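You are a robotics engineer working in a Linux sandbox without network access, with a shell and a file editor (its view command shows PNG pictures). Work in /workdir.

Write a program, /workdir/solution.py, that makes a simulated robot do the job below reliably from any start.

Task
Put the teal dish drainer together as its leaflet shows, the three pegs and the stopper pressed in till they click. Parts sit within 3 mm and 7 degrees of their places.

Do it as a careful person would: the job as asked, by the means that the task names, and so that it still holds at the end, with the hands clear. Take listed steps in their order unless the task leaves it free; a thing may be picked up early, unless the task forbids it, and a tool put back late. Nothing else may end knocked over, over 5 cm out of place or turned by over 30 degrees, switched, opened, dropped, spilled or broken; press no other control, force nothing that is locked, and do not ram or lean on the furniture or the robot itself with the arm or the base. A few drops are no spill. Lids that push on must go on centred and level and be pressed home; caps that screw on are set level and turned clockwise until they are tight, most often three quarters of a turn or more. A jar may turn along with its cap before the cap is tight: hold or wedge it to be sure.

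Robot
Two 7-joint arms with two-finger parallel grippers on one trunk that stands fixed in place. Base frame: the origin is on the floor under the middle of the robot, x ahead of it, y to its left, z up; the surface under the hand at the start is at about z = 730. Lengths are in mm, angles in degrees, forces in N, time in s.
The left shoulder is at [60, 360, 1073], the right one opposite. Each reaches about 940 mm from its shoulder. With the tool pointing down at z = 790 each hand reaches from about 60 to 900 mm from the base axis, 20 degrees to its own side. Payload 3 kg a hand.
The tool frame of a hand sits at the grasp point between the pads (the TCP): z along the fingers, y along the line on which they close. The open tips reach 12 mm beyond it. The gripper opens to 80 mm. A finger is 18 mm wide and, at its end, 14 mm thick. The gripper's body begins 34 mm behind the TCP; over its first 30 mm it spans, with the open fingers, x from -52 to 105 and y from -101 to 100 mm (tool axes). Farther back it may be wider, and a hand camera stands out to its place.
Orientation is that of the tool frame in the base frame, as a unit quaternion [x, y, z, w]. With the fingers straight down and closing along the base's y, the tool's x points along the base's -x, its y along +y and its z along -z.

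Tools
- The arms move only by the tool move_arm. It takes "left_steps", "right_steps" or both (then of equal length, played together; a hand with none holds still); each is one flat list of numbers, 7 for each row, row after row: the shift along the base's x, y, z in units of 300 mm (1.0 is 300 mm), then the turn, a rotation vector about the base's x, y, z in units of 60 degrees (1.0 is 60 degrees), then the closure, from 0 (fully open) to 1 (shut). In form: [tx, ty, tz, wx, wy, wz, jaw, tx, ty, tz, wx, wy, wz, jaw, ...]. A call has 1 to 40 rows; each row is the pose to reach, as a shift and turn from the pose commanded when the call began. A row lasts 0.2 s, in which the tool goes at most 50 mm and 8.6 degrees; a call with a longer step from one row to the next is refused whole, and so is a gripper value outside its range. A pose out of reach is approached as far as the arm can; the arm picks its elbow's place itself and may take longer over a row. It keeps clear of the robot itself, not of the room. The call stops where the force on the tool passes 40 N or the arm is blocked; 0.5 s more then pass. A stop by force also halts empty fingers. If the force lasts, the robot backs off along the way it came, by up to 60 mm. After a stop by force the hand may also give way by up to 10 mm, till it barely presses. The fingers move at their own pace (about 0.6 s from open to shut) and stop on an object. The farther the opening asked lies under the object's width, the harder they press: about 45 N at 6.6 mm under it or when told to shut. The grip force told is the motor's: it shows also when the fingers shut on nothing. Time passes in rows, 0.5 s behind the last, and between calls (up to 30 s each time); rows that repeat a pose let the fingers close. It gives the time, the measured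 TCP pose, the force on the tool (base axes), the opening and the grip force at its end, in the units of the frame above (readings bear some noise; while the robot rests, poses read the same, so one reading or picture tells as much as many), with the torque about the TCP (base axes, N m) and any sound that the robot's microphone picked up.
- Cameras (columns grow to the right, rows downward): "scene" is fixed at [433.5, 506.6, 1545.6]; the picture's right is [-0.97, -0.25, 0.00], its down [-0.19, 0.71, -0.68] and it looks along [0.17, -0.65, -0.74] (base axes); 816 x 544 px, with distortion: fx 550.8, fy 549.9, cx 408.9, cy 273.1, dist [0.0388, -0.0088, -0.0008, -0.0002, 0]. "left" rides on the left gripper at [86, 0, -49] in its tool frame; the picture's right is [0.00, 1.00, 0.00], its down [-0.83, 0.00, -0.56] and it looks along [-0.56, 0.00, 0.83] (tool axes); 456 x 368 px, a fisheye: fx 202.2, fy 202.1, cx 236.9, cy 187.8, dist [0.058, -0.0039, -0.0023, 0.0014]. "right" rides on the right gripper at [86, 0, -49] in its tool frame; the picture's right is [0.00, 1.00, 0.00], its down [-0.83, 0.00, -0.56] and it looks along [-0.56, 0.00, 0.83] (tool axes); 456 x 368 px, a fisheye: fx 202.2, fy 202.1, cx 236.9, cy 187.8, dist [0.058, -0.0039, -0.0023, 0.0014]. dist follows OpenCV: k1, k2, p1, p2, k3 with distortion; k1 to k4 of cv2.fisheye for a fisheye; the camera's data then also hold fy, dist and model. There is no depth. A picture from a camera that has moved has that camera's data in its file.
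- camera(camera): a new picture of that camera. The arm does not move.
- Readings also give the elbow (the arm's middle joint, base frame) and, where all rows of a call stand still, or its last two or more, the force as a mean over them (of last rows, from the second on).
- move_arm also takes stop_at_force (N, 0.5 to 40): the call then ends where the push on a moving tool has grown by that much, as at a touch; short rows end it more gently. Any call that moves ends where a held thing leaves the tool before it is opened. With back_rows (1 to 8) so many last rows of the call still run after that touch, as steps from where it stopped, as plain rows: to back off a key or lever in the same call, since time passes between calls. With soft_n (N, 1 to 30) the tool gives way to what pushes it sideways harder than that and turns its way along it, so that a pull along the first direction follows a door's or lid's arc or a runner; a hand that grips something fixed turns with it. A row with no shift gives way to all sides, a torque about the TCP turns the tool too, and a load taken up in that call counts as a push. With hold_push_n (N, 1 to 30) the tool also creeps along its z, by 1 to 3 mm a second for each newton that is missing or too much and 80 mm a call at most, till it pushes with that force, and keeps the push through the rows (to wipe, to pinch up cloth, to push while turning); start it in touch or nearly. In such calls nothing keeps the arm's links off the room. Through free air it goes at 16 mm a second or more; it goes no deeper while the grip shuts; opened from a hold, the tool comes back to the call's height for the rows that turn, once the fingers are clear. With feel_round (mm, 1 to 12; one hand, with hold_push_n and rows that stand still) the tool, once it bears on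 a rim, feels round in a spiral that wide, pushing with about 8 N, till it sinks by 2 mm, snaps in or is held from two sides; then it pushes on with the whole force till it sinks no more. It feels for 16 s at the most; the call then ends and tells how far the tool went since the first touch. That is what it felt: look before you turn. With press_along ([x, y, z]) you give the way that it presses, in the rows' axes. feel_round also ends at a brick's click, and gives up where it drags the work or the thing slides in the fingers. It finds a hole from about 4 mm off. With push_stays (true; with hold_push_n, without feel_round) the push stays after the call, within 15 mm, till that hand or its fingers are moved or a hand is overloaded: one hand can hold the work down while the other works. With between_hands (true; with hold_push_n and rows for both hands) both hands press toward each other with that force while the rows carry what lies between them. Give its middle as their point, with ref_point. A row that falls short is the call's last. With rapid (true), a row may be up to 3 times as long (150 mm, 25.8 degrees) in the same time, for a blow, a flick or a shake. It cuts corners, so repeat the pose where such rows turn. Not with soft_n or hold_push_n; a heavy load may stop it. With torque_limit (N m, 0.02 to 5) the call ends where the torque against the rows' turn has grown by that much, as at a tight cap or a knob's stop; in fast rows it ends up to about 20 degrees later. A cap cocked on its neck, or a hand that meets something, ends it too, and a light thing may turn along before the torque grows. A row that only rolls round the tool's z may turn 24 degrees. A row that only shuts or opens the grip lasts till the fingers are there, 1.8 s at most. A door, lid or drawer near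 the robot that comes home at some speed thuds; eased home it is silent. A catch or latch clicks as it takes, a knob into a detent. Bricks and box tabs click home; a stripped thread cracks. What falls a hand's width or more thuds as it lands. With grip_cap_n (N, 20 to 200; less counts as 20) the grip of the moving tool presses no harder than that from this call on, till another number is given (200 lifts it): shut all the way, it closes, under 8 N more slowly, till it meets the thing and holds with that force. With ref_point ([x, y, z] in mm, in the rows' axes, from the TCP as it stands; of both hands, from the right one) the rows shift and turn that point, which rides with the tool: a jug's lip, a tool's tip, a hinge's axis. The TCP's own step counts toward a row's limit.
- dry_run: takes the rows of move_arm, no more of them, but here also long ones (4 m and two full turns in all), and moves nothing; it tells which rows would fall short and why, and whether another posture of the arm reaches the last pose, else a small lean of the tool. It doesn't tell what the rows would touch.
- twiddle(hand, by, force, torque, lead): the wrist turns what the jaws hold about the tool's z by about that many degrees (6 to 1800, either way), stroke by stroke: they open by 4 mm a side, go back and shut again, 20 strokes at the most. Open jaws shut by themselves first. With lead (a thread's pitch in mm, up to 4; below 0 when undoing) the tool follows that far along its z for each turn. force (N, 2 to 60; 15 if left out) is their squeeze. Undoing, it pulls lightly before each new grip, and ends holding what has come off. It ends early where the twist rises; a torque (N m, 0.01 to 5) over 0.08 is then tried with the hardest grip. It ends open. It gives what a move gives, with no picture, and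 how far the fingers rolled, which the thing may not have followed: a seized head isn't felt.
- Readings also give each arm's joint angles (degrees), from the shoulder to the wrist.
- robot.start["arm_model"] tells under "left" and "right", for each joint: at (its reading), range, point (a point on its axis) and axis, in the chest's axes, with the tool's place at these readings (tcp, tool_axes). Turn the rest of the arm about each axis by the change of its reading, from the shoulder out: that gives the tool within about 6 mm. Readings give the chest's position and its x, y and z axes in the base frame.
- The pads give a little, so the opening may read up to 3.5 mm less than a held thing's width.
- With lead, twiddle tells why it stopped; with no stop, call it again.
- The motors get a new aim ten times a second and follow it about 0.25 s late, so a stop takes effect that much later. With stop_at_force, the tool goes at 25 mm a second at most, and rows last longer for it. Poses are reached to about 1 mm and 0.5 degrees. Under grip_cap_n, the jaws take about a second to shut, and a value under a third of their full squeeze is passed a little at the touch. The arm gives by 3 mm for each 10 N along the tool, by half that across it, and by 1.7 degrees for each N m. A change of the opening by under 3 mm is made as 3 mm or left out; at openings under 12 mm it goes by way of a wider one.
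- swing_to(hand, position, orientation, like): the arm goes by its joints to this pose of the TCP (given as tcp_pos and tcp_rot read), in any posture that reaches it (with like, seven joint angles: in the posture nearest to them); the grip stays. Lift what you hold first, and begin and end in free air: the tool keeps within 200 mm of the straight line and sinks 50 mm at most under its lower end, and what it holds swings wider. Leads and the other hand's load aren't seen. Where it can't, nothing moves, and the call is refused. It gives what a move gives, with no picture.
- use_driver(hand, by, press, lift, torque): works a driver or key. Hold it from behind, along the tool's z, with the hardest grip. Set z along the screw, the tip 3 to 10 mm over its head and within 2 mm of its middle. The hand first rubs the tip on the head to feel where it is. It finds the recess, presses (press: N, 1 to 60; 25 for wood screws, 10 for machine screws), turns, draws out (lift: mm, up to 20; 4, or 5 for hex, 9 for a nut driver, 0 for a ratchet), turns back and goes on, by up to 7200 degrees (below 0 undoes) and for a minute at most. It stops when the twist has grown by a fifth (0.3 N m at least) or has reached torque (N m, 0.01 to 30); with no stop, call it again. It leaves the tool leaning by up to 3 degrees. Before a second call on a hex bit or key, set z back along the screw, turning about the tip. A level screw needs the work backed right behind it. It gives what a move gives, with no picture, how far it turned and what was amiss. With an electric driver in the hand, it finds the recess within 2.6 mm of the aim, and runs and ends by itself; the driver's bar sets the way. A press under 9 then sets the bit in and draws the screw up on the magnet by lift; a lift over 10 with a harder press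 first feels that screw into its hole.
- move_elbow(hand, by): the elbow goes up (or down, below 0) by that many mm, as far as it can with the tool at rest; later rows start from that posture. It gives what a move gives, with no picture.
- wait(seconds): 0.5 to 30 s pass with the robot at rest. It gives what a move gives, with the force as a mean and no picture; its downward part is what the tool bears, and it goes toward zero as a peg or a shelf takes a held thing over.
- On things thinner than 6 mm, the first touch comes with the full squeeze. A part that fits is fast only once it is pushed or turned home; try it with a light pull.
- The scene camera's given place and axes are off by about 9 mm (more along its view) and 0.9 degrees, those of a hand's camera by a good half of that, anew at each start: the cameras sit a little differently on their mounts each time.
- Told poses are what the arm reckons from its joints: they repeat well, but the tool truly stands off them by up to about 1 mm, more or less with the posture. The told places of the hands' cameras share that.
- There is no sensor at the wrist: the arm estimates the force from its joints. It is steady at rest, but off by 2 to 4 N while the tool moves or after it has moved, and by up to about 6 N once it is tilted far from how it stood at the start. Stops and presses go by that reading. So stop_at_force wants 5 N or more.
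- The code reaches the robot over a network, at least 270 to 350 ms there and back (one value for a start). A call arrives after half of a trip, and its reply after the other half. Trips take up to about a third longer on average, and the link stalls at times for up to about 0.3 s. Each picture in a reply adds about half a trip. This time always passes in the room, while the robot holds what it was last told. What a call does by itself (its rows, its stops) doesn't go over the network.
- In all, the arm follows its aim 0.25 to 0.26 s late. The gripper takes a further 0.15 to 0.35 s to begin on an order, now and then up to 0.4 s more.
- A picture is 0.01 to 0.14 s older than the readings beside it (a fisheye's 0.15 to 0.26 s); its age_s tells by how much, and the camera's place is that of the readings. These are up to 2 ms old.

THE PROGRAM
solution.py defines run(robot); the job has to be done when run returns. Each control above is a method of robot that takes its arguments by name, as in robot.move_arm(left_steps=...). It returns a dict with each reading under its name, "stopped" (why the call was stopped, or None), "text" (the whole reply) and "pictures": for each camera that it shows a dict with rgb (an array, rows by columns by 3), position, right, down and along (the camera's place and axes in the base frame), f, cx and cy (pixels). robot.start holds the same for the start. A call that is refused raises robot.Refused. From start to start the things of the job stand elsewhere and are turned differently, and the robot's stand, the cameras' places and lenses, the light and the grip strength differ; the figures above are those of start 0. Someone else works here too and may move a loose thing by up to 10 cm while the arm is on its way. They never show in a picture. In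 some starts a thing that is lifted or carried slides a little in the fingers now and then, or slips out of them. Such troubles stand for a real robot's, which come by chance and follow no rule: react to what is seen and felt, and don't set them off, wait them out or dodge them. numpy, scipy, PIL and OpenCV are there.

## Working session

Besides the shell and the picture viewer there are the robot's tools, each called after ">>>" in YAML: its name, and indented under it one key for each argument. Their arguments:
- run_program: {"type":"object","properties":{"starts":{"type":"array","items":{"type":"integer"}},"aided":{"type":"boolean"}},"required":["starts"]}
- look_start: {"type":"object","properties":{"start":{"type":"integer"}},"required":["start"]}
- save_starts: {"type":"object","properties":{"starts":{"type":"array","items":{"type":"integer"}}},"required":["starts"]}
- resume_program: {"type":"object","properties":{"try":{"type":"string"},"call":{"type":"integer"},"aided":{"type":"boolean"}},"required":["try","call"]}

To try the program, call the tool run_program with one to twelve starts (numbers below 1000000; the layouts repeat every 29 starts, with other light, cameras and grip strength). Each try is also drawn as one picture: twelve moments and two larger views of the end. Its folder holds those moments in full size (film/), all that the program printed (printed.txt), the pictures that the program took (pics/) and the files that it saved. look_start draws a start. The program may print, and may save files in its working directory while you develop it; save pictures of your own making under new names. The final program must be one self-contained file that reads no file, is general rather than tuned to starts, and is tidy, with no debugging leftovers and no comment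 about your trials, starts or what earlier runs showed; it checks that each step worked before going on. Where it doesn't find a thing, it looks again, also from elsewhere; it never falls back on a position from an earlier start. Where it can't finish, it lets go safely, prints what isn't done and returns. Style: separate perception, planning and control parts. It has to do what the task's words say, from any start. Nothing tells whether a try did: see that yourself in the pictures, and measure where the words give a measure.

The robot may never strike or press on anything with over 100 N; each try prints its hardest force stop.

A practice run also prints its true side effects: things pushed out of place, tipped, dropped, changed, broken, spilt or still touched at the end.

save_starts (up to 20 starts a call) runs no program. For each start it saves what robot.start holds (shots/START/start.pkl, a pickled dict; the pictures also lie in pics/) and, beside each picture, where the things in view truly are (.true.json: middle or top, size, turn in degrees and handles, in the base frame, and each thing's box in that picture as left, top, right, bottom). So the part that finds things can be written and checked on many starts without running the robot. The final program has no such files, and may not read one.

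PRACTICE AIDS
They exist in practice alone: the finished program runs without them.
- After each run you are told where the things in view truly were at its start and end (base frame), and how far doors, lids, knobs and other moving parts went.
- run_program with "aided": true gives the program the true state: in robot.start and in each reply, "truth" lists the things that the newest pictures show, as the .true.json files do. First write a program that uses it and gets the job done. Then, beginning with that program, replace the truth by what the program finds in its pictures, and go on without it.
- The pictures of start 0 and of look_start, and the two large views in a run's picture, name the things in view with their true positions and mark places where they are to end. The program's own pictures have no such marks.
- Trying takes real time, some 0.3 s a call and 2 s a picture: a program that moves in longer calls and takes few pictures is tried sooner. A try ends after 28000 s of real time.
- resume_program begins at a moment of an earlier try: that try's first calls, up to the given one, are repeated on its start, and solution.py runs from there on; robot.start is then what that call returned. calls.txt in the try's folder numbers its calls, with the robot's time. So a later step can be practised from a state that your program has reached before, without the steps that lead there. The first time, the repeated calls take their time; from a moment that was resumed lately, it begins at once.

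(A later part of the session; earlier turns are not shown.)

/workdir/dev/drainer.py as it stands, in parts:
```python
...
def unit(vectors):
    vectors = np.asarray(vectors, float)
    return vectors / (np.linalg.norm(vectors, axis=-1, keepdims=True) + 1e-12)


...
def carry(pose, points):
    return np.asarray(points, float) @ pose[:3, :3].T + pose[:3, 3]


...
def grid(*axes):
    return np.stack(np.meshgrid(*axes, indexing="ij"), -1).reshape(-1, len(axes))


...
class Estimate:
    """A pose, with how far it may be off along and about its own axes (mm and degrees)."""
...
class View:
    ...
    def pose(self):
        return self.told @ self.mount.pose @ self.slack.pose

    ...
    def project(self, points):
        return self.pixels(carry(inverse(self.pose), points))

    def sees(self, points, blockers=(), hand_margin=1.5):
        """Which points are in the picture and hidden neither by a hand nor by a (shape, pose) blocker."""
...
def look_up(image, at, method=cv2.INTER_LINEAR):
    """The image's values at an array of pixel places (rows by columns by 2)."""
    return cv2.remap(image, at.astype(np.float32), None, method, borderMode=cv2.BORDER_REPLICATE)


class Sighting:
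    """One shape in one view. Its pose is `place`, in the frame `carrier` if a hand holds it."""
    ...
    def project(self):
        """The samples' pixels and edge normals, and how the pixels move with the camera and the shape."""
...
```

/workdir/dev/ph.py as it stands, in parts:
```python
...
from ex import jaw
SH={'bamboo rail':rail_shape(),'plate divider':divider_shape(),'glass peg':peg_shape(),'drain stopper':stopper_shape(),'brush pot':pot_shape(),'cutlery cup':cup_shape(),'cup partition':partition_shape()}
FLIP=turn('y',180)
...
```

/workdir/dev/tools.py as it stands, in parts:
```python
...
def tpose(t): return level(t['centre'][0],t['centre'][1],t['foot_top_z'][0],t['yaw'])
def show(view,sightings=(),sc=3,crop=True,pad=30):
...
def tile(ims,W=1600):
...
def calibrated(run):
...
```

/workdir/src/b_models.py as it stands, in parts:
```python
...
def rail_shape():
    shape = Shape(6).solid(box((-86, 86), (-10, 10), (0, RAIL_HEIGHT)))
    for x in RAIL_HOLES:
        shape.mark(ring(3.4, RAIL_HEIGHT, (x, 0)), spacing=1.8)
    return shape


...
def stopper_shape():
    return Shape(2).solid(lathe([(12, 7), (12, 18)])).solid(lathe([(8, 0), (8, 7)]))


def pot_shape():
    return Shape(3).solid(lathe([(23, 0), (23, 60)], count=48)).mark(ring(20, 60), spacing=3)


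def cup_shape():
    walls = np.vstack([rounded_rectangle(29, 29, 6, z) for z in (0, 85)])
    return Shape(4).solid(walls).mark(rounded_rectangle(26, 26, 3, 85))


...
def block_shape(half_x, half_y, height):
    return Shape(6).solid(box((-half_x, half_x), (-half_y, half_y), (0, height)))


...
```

View /workdir/v/a.png

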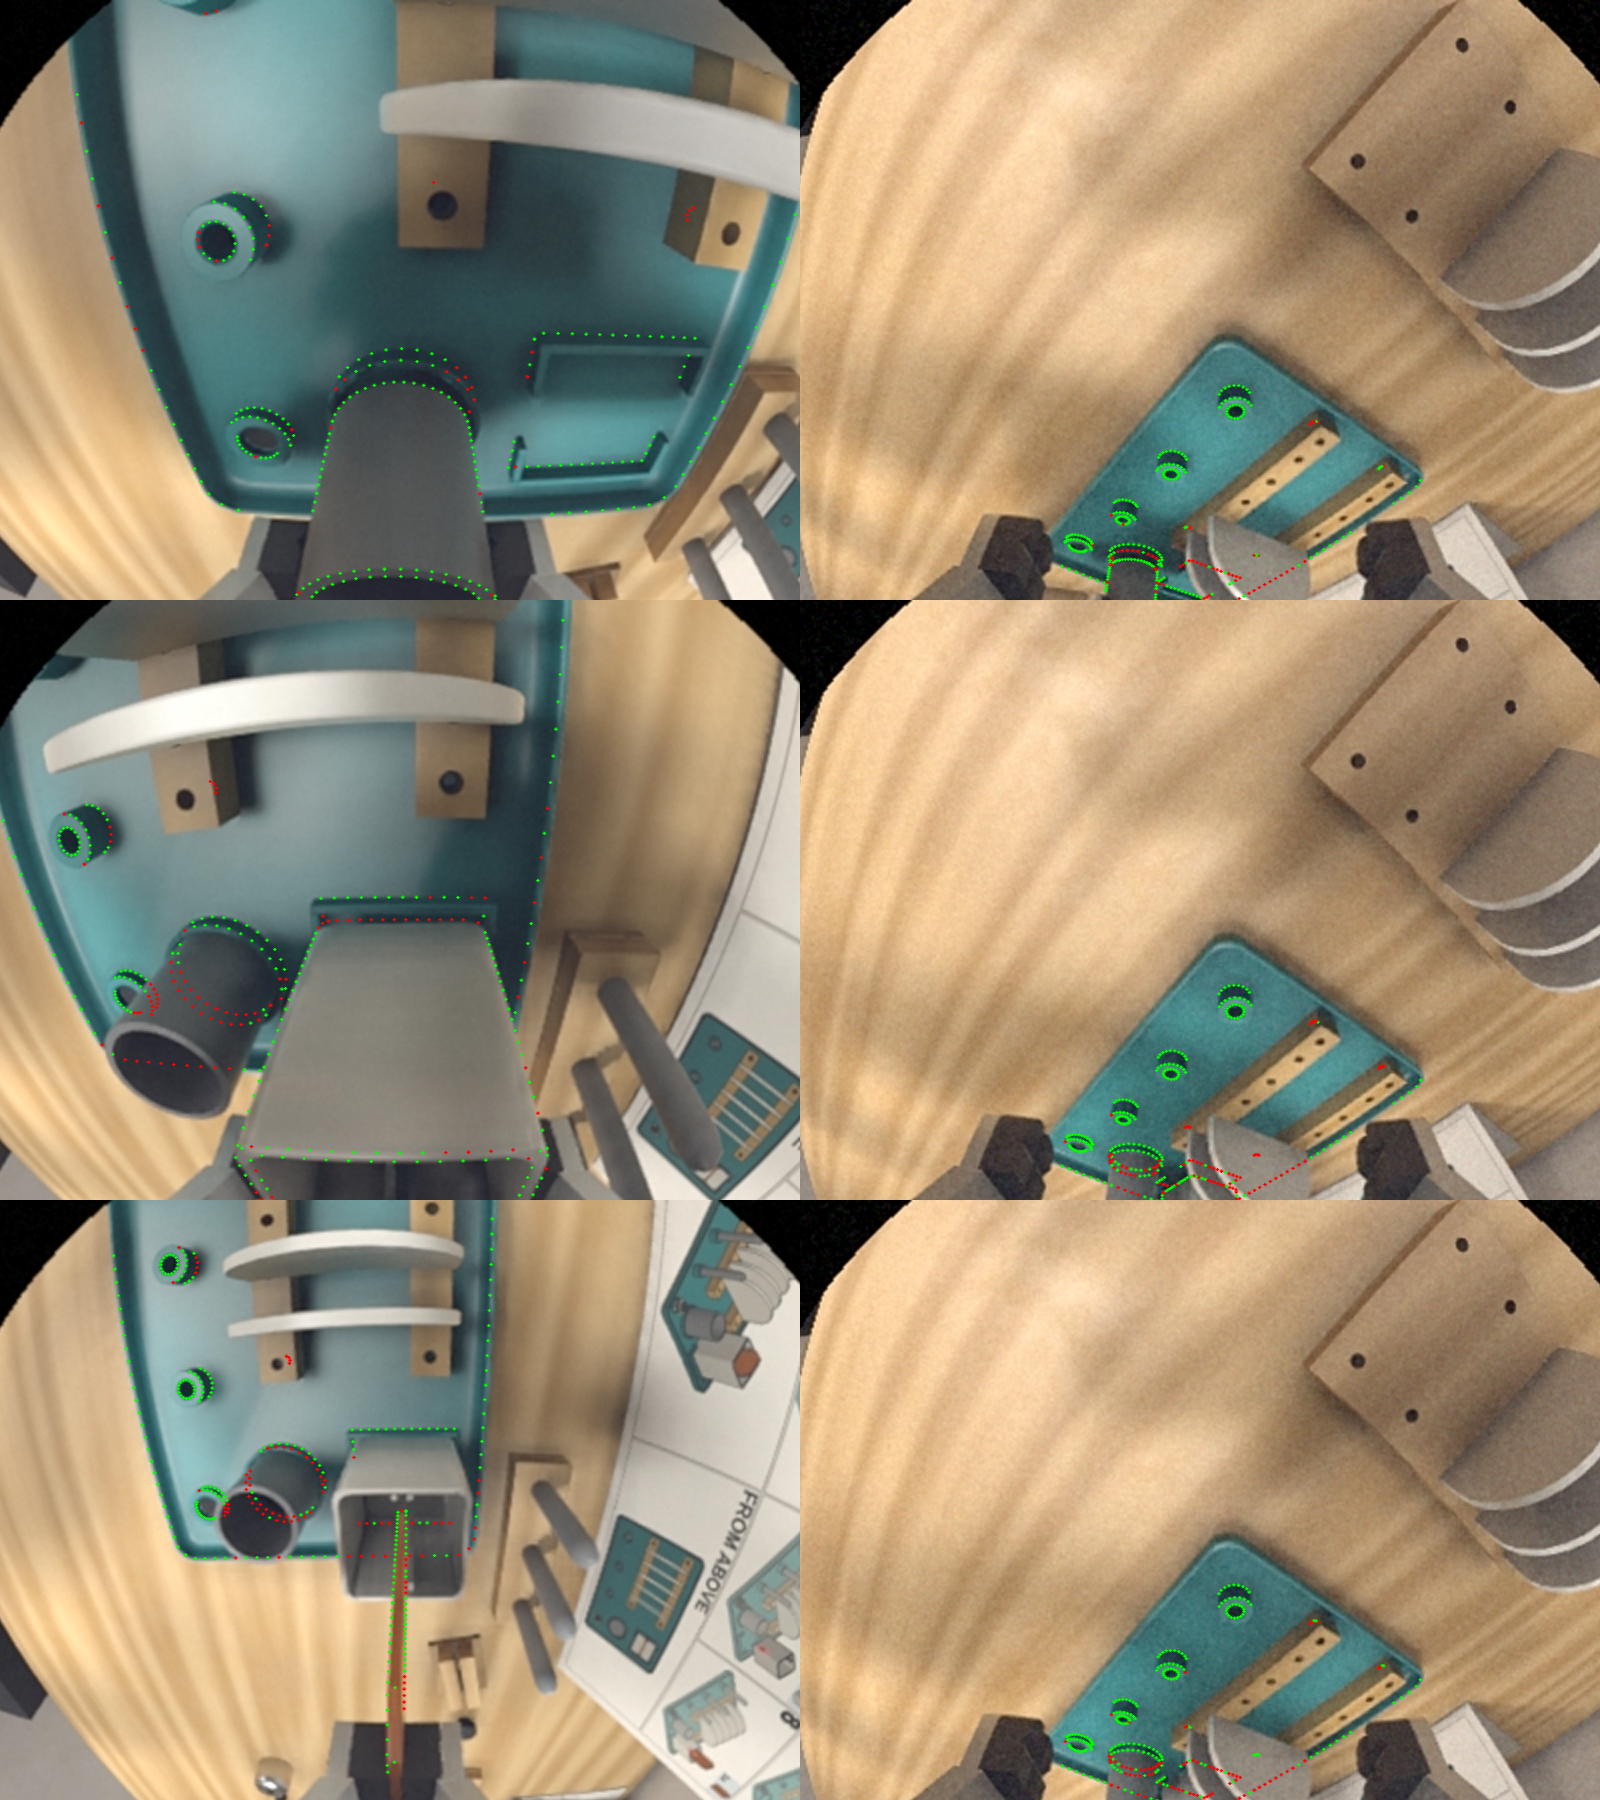

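```bash
cd /workdir && cat > /tmp/t6.py <<'E'
from tools import *
from scipy import fft
AREA=((330,-560),(970,480)); RES=2.0
def plane(z):
    xs,ys=(np.arange(a,b,RES) for a,b in zip(*AREA))
    return grid(xs,ys,[z]).reshape(len(xs),len(ys),3)
def edge_field(views,z):
    P=plane(z); tot=np.zeros(P.shape[:2],complex); W=np.zeros(P.shape[:2])
    for v in views:
        at=v.project(P); im=look_up(v.rgb,at); 
        ok=cv2.remap(v.open,at.astype(np.float32),None,cv2.INTER_NEAREST)
        ray=P-v.eye; d=np.linalg.norm(ray,axis=2)
        w=ok*np.minimum((-ray[...,2]/d)*(300/d)**2,1)
        im=cv2.GaussianBlur(im,(0,0),.6)
        sc=8*(cv2.GaussianBlur(im,(0,0),2).mean(2,keepdims=True)+20)
        g=(cv2.Sobel(im,-1,0,1)+1j*cv2.Sobel(im,-1,1,0))/sc
        e=(g*g).sum(2); e=e/(np.abs(e)+.05**2)
        tot+=w*e; W+=w
    return tot/(W+.3)
def proposals(field,shape,z,period,n):
    S=shape.samples; S=S[(abs(S[:,2]-z)<.1)&(abs(S[:,5])<.01)]
    p=S[:,0]+1j*S[:,1]; t=-(S[:,3]+1j*S[:,4])**2
    F=fft.fft2(field.astype(np.complex64)); best=np.full(field.shape,-9.); by=np.zeros(field.shape)
    step=np.degrees(4/abs(p).max())
    for yaw in np.arange(0,period or 1,step):
        r=np.exp(1j*np.radians(yaw)); q=p*r/RES; K=np.zeros(field.shape,np.complex64)
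        np.add.at(K,(np.round(q.real).astype(int),np.round(q.imag).astype(int)),t*r*r/len(p))
        sc=fft.ifft2(F*fft.fft2(K).conj()).real
        by[sc>best]=yaw; best=np.maximum(best,sc)
    pk=np.argwhere(best==ndimage.maximum_filter(best,11)); pk=pk[np.argsort(-best[tuple(pk.T)])][:n]
    return [(AREA[0][0]+i*RES,AREA[0][1]+j*RES,by[i,j],best[i,j]) for i,j in pk]
def openmask(v):
    h,w=v.rgb.shape[:2]; D=v.picture
    u=(grid(np.arange(h),np.arange(w))[:,::-1]-[D['cx'],D['cy']])/[D['f'],D['fy']]; r=np.linalg.norm(u,axis=1); a=np.linspace(0,1.6,200)
    th=np.interp(r,a*np.polyval([*D['dist'][::-1],1],a*a),a); rays=np.column_stack([unit(u)*np.sin(th)[:,None],np.cos(th)])
    return cv2.erode(v.sees(carry(v.pose,rays*400),hand_margin=3).reshape(h,w).astype(np.uint8),np.ones((5,5)))
K={'bamboo rail':(rail_shape(),18,180),'cutlery cup':(cup_shape(),85,90),'brush pot':(pot_shape(),60,0),'drain stopper':(stopper_shape(),18,0),'divider block':(block_shape(58,95,22),22,180),'peg block':(block_shape(62,18,20),20,180),'slotted block':(block_shape(33,22,26),26,180)}
for s in range(100,110):
    V,M,T,B=calibrated(f'runs/008_start{s}'); t0=time.time()
    for v in V: v.open=openmask(v)
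    o=f'{s} '
    for name,(sh,z,per) in K.items():
        f=edge_field(V,730+z); pr=proposals(f,sh,z,per,30)
        tt=[t for t in T if t['name']==name]
        hit=[i for i,p in enumerate(pr) if any(np.hypot(p[0]-t['centre'][0],p[1]-t['centre'][1])<6 for t in tt)]
        o+=f"|{name[:7]} {len(tt)} {[(i,round(float(pr[i][3]),2)) for i in hit]} {max(p[3] for i,p in enumerate(pr) if i not in hit):.2f}"
    print(o,round(time.time()-t0,1))
E
./py /tmp/t6.py
```

```text
100 |bamboo  2 [(0, 0.67), (3, 0.47)] 0.50|cutlery 1 [(0, 0.61)] 0.23|brush p 1 [(0, 0.73)] 0.33|drain s 1 [(0, 0.62)] 0.48|divider 1 [(2, 0.42)] 0.45|peg blo 1 [(0, 0.47)] 0.40|slotted 1 [] 0.36 6.6
101 |bamboo  2 [(0, 0.53), (1, 0.42)] 0.34|cutlery 1 [(0, 0.69)] 0.24|brush p 1 [(0, 0.69)] 0.31|drain s 1 [(0, 0.7)] 0.42|divider 1 [(3, 0.38)] 0.44|peg blo 1 [(0, 0.42)] 0.38|slotted 1 [(22, 0.23)] 0.33 6.3
102 |bamboo  2 [(0, 0.61), (1, 0.49)] 0.41|cutlery 1 [(0, 0.63)] 0.24|brush p 1 [(0, 0.74)] 0.40|drain s 1 [(0, 0.6)] 0.46|divider 1 [(5, 0.34)] 0.44|peg blo 1 [(4, 0.38)] 0.51|slotted 1 [] 0.37 6.4
103 |bamboo  2 [(0, 0.68), (1, 0.58)] 0.47|cutlery 1 [(0, 0.65)] 0.26|brush p 1 [(0, 0.68)] 0.32|drain s 1 [(0, 0.66)] 0.48|divider 1 [(2, 0.43)] 0.45|peg blo 1 [(4, 0.41)] 0.43|slotted 1 [] 0.37 5.9
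104 |bamboo  2 [(0, 0.69), (1, 0.62)] 0.51|cutlery 1 [(0, 0.63)] 0.25|brush p 1 [(0, 0.68)] 0.36|drain s 1 [(0, 0.68)] 0.47|divider 1 [(2, 0.43)] 0.45|peg blo 1 [(16, 0.43)] 0.63|slotted 1 [] 0.34 6.0
105 |bamboo  2 [(0, 0.62), (1, 0.51)] 0.45|cutlery 1 [(0, 0.65)] 0.31|brush p 1 [(0, 0.78)] 0.28|drain s 1 [(0, 0.56)] 0.43|divider 1 [(0, 0.45)] 0.44|peg blo 1 [(7, 0.39)] 0.49|slotted 1 [] 0.37 6.0
106 |bamboo  2 [(0, 0.73), (1, 0.64)] 0.49|cutlery 1 [(0, 0.6)] 0.26|brush p 1 [(0, 0.78)] 0.31|drain s 1 [(0, 0.65)] 0.51|divider 1 [(2, 0.39)] 0.43|peg blo 1 [(6, 0.45)] 0.62|slotted 1 [] 0.32 5.6
107 |bamboo  2 [(0, 0.78), (1, 0.65)] 0.53|cutlery 1 [(0, 0.74)] 0.29|brush p 1 [(0, 0.81)] 0.50|drain s 1 [(0, 0.74)] 0.53|divider 1 [(8, 0.35)] 0.46|peg blo 1 [(17, 0.41)] 0.63|slotted 1 [(19, 0.26)] 0.37 5.8
108 |bamboo  2 [(0, 0.51), (1, 0.34)] 0.34|cutlery 1 [(0, 0.63)] 0.25|brush p 1 [(0, 0.67)] 0.37|drain s 1 [(0, 0.61)] 0.49|divider 1 [(5, 0.34)] 0.47|peg blo 1 [(0, 0.4)] 0.38|slotted 1 [] 0.37 6.2
109 |bamboo  2 [(0, 0.68), (1, 0.56)] 0.46|cutlery 1 [(0, 0.7)] 0.27|brush p 1 [(0, 0.66)] 0.35|drain s 1 [(0, 0.68)] 0.51|divider 1 [(0, 0.47)] 0.46|peg blo 1 [(12, 0.39)] 0.57|slotted 1 [] 0.42 6.0
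```

```bash
cd /workdir && cat > /tmp/t7.py <<'E'
from tools import *
ims=[]
for s in (100,102,104,108):
    V,M,T,B=calibrated(f'runs/008_start{s}')
    for name,sh,n in (('slotted block',block_shape(33,22,26),3),('peg block',block_shape(62,18,20),1)):
        t=[t for t in T if t['name']==name][0]; e=Estimate(tpose(t))
        if s==100: print(t)
        for v in sorted([v for v in V if v.sees(carry(e.pose,sh.corners)).all()],key=lambda v:np.linalg.norm(v.eye-e.pose[:3,3]))[:n]:
            ims.append(show(v,[Sighting(v,sh,e)],6,pad=60))
cv2.imwrite('v/a.png',tile(ims))
E
./py /tmp/t7.py
```

```text
{'name': 'slotted block', 'centre': [771.0, -296.0, 743.0], 'size': [66.0, 44.0, 26.0], 'yaw': -75.0, 'tilt': 0, 'foot_top_z': [730.0, 756.0]}
{'name': 'peg block', 'centre': [802.0, -167.0, 740.0], 'size': [124.0, 36.0, 20.0], 'yaw': -87.0, 'tilt': 0, 'foot_top_z': [730.0, 750.0]}
```

View /workdir/v/a.png

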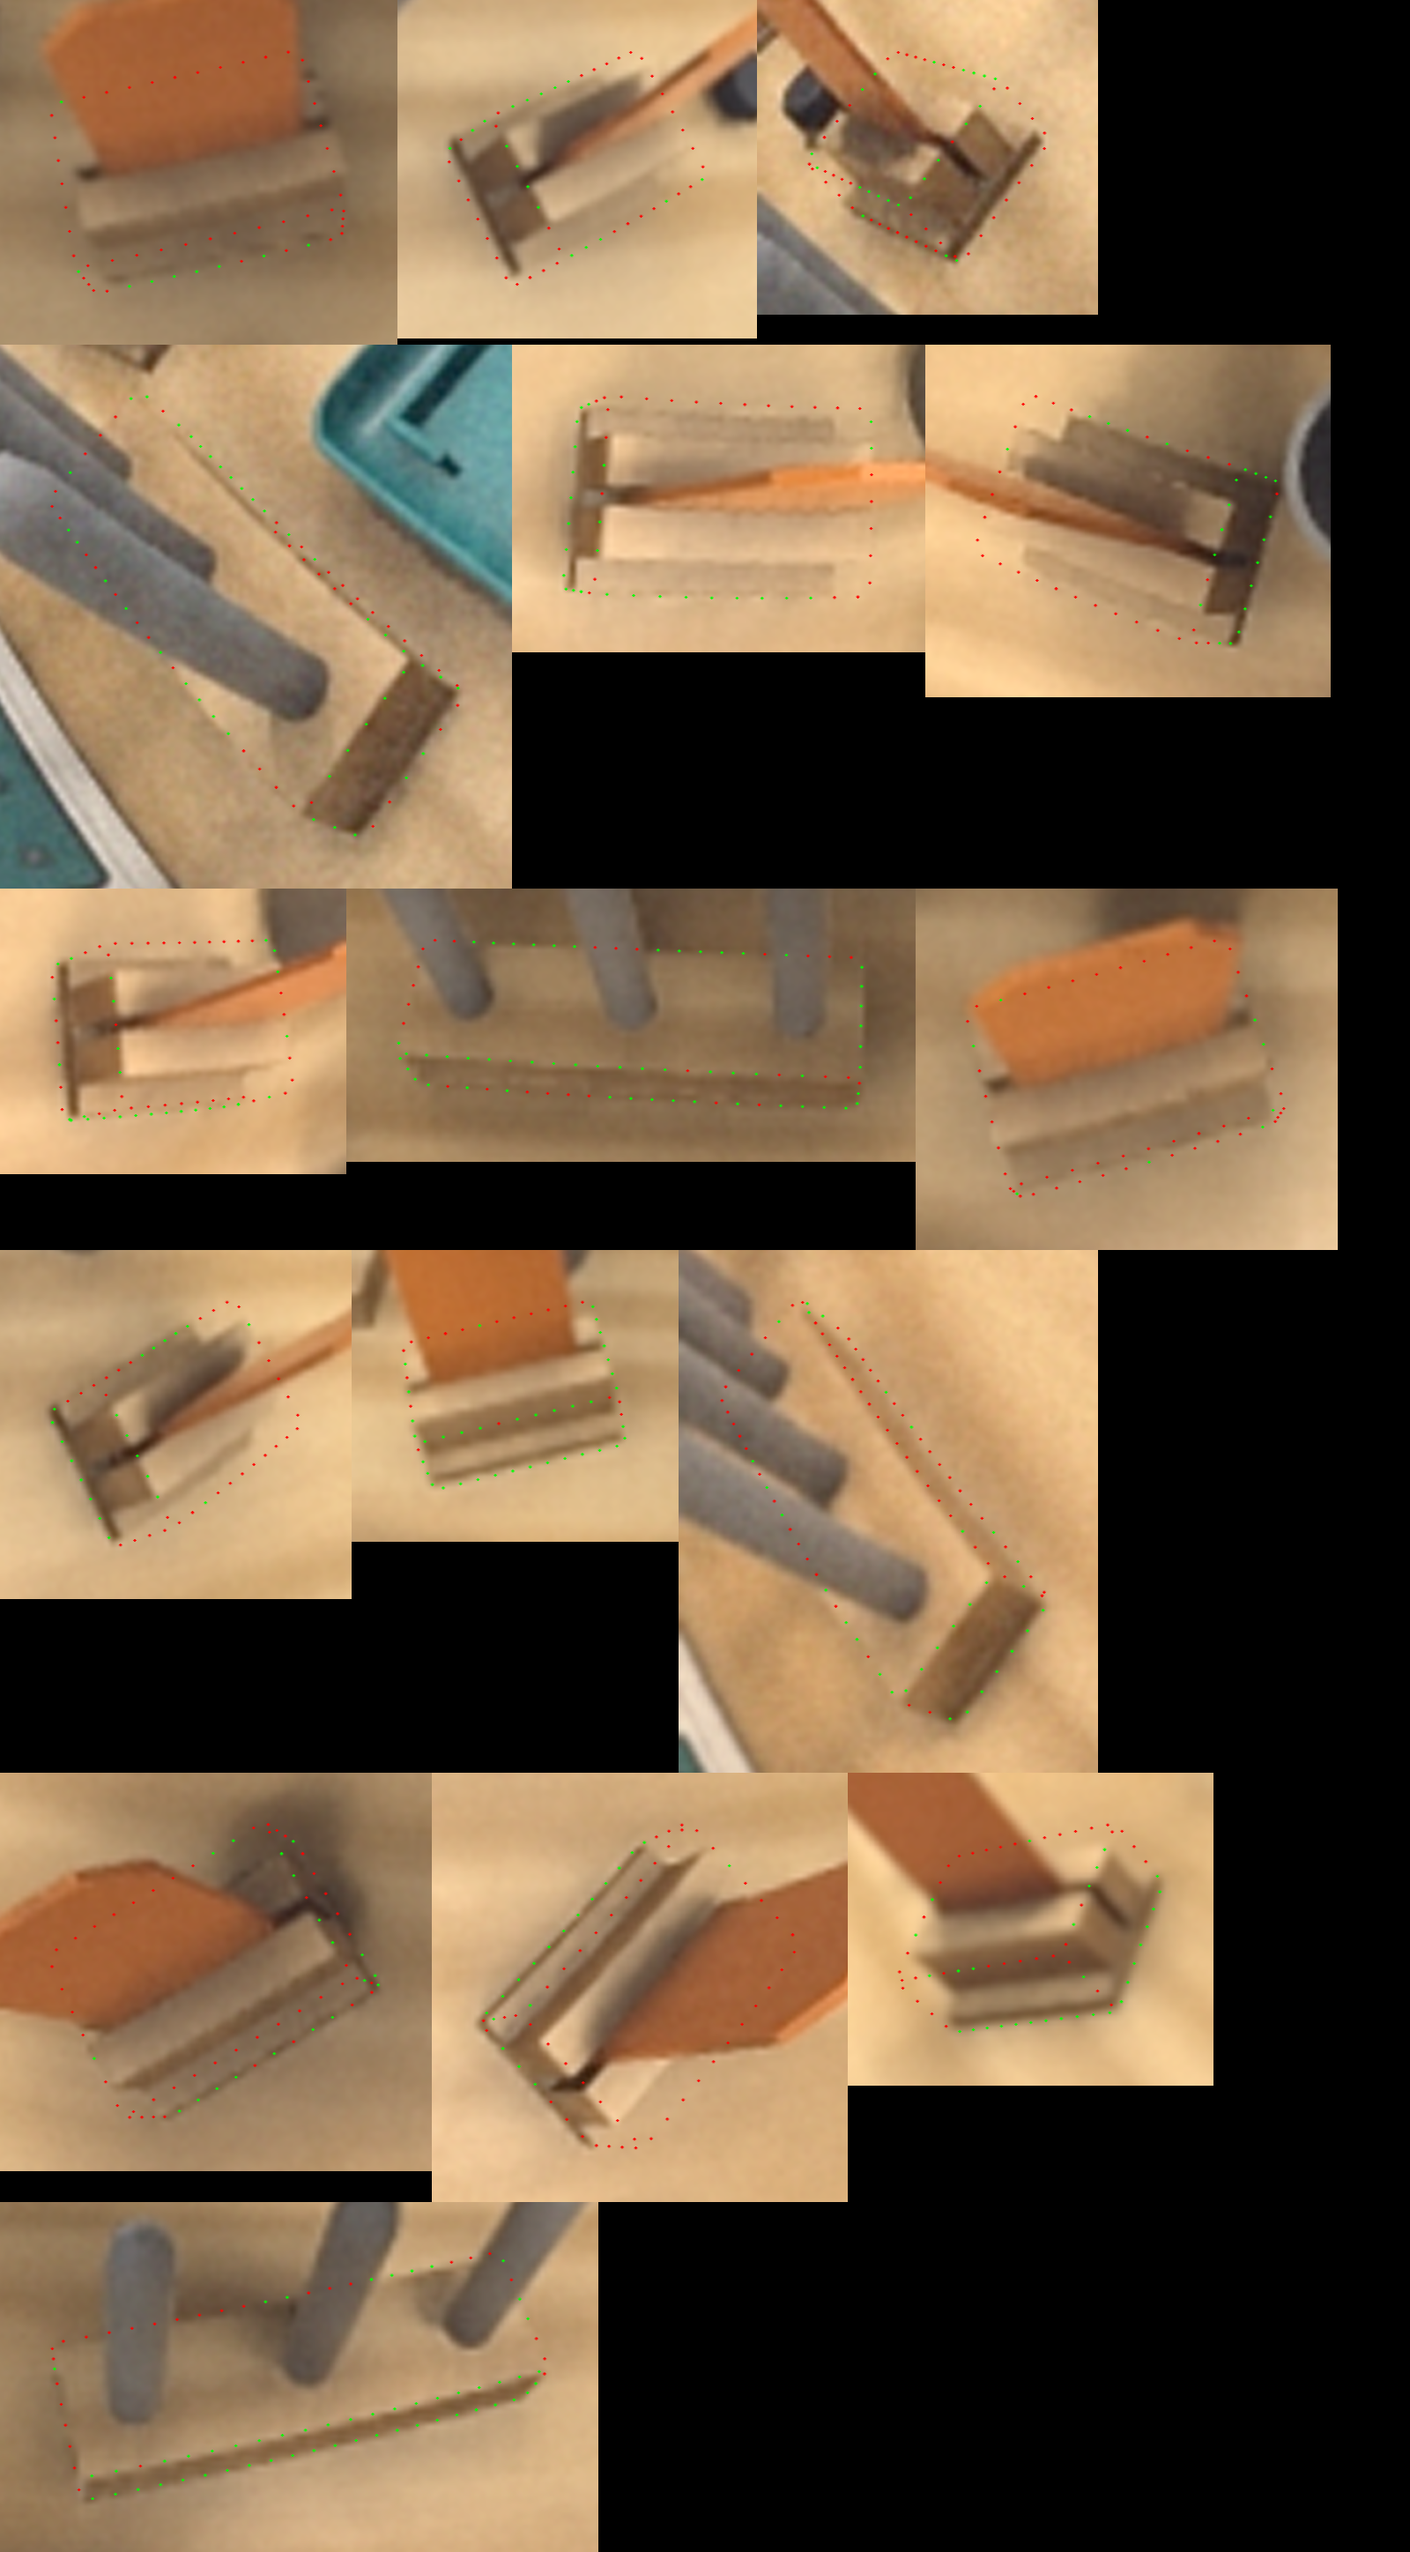

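```bash
cd /workdir && cat > /tmp/t8.py <<'E'
from ph import *
from collections import defaultdict
D=defaultdict(list)
SH['drainer base']=BASE
def chroma(rgb): l=np.log(rgb+6); return np.stack([l[...,0]-l[...,1],l[...,1]-l[...,2],l[...,1]],-1)
for s in range(100,110):
    V,M,T,B=calibrated(f'runs/008_start{s}')
    parts=[(t['name'],SH[t['name']],tpose(t)) for t in T if t['name'] in SH]
    G=grid(np.arange(400,840,9.),np.arange(-380,330,9.),[730.])
    for v in V:
        ok=v.sees(G,[(a,b) for _,a,b in parts],5); c=chroma(look_up(v.rgb,v.project(G[ok])[None])[0]); w=np.median(c,0)
        D['wood'].append(w[None]); D['table'].append(c-w)
        for n,sh,p in parts:
            q=carry(p,sh.coarse_skin); q=q[q[:,2]>(757 if n in('glass peg','plate divider','cup partition') else 733)]
            at=v.project(q); c0=at.mean(0); ok=v.sees(q,[(a,b) for _,a,b in parts if b is not p],5)
            if ok.mean()<.7 or np.linalg.norm(v.eye-p[:3,3])>450: continue
            D[n].append(np.median(chroma(look_up(v.rgb,(c0+.6*(at[ok]-c0))[None])[0]),0)[None]-w)
    if s<104: print(s,np.median(np.vstack(D['wood'][-18:-9]),0),np.median(np.vstack(D['wood'][-9:]),0))
for n,a in D.items():
    a=np.vstack(a); print(f'{n:14}',*[np.percentile(a[:,k],[1,10,50,90,99]) for k in range(3)])
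E
./py /tmp/t8.py
```

```text
100 [0.2  0.34 4.72] [0.23 0.34 4.72]
101 [0.2  0.31 4.61] [0.26 0.36 4.75]
102 [0.25 0.42 4.77] [0.26 0.4  5.08]
103 [0.21 0.33 4.88] [0.22 0.32 4.78]
wood           [0.18 0.2  0.24 0.27 0.28] [0.29 0.32 0.37 0.42 0.46] [4.51 4.66 4.8  5.02 5.12]
table          [-0.26 -0.04  0.    0.03  0.1 ] [-0.21 -0.07  0.    0.05  0.09] [-0.83 -0.38  0.    0.18  0.31]
drainer base   [-1.01 -0.95 -0.81 -0.64 -0.52] [-0.39 -0.38 -0.36 -0.35 -0.33] [-0.41 -0.29 -0.14 -0.02  0.1 ]
bamboo rail    [-0.02 -0.    0.02  0.04  0.06] [0.01 0.04 0.08 0.11 0.13] [-0.59 -0.37 -0.13  0.11  0.21]
cutlery cup    [-0.2  -0.18 -0.15 -0.12 -0.1 ] [-0.32 -0.3  -0.26 -0.22 -0.18] [-0.75 -0.37 -0.11  0.17  0.26]
brush pot      [-0.22 -0.2  -0.13 -0.09 -0.07] [-0.47 -0.38 -0.26 -0.19 -0.16] [-1.48 -0.91 -0.62 -0.43 -0.26]
cup partition  [0.14 0.19 0.36 0.43 0.43] [0.1  0.15 0.28 0.43 0.49] [-0.74 -0.66 -0.43 -0.24 -0.08]
drain stopper  [-0.2  -0.19 -0.16 -0.12 -0.07] [-0.41 -0.39 -0.36 -0.32 -0.28] [-1.34 -1.15 -0.97 -0.79 -0.6 ]
glass peg      [-0.21 -0.18 -0.14 -0.12 -0.09] [-0.33 -0.31 -0.27 -0.23 -0.2 ] [-0.7  -0.58 -0.41 -0.25 -0.18]
plate divider  [-0.17 -0.15 -0.12 -0.08 -0.05] [-0.29 -0.26 -0.22 -0.17 -0.12] [-0.78 -0.54 -0.18  0.25  0.4 ]
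```

```bash
cd /workdir && cat > /tmp/t9.py <<'E'
from ph import *
AREA=((280,-660),(1060,560)); RES=2.0
def plane(z):
    xs,ys=(np.arange(a,b,RES) for a,b in zip(*AREA))
    return grid(xs,ys,[z]).reshape(len(xs),len(ys),3)
ims=[]
for s in (100,106,101):
    V,M,T,B=calibrated(f'runs/008_start{s}')
    print([t for t in T if 'leaflet' in t['name']], sorted({(t['name'],t['foot_top_z'][1]) for t in T if t['name'] not in SH}))
    for v in V:
        w=np.log((v.rgb[...,0]+6)/(v.rgb[...,2]+6)); v.warm=w-np.median(w[(w>.35)&(w<1)])
        v.odd=np.clip((np.abs(v.warm-.03)-.15)/.12,0,1)
    for z in (732,785):
        P=plane(z); tot=0;W=0
        for v in V:
            ok=v.sees(P.reshape(-1,3),hand_margin=5).reshape(P.shape[:2]); ray=P-v.eye; d=np.linalg.norm(ray,axis=2)
            w=ok*np.minimum((300/d)**2,1); tot=tot+w*look_up(v.odd,v.project(P)); W=W+w
        o=(tot/(W+.01))**3; im=np.dstack([o,o,np.maximum(o,W<.5)]); ims.append((im[::-1,::-1]*255).astype(np.uint8))
cv2.imwrite('v/a.png',tile(ims,1220))
E
./py /tmp/t9.py
```

```text
[{'name': 'drainer leaflet', 'centre': [948.0, -79.0, 863.0], 'size': [420.0, 193.0, 265.0], 'yaw': -88.0, 'tilt': 0, 'foot_top_z': [730.0, 995.0]}] [('divider block', 752.0), ('drainer base', 751.0), ('drainer leaflet', 995.0), ('peg block', 750.0), ('slotted block', 756.0), ('valve cover', 768.0)]
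[{'name': 'drainer leaflet', 'centre': [978.0, -39.0, 863.0], 'size': [420.0, 193.0, 265.0], 'yaw': -89.0, 'tilt': 0, 'foot_top_z': [730.0, 995.0]}] [('divider block', 752.0), ('drainer base', 751.0), ('drainer leaflet', 995.0), ('peg block', 750.0), ('slotted block', 756.0), ('valve cover', 768.0)]
[] [('divider block', 752.0), ('drainer base', 751.0), ('peg block', 750.0), ('slotted block', 756.0), ('valve cover', 768.0)]
```

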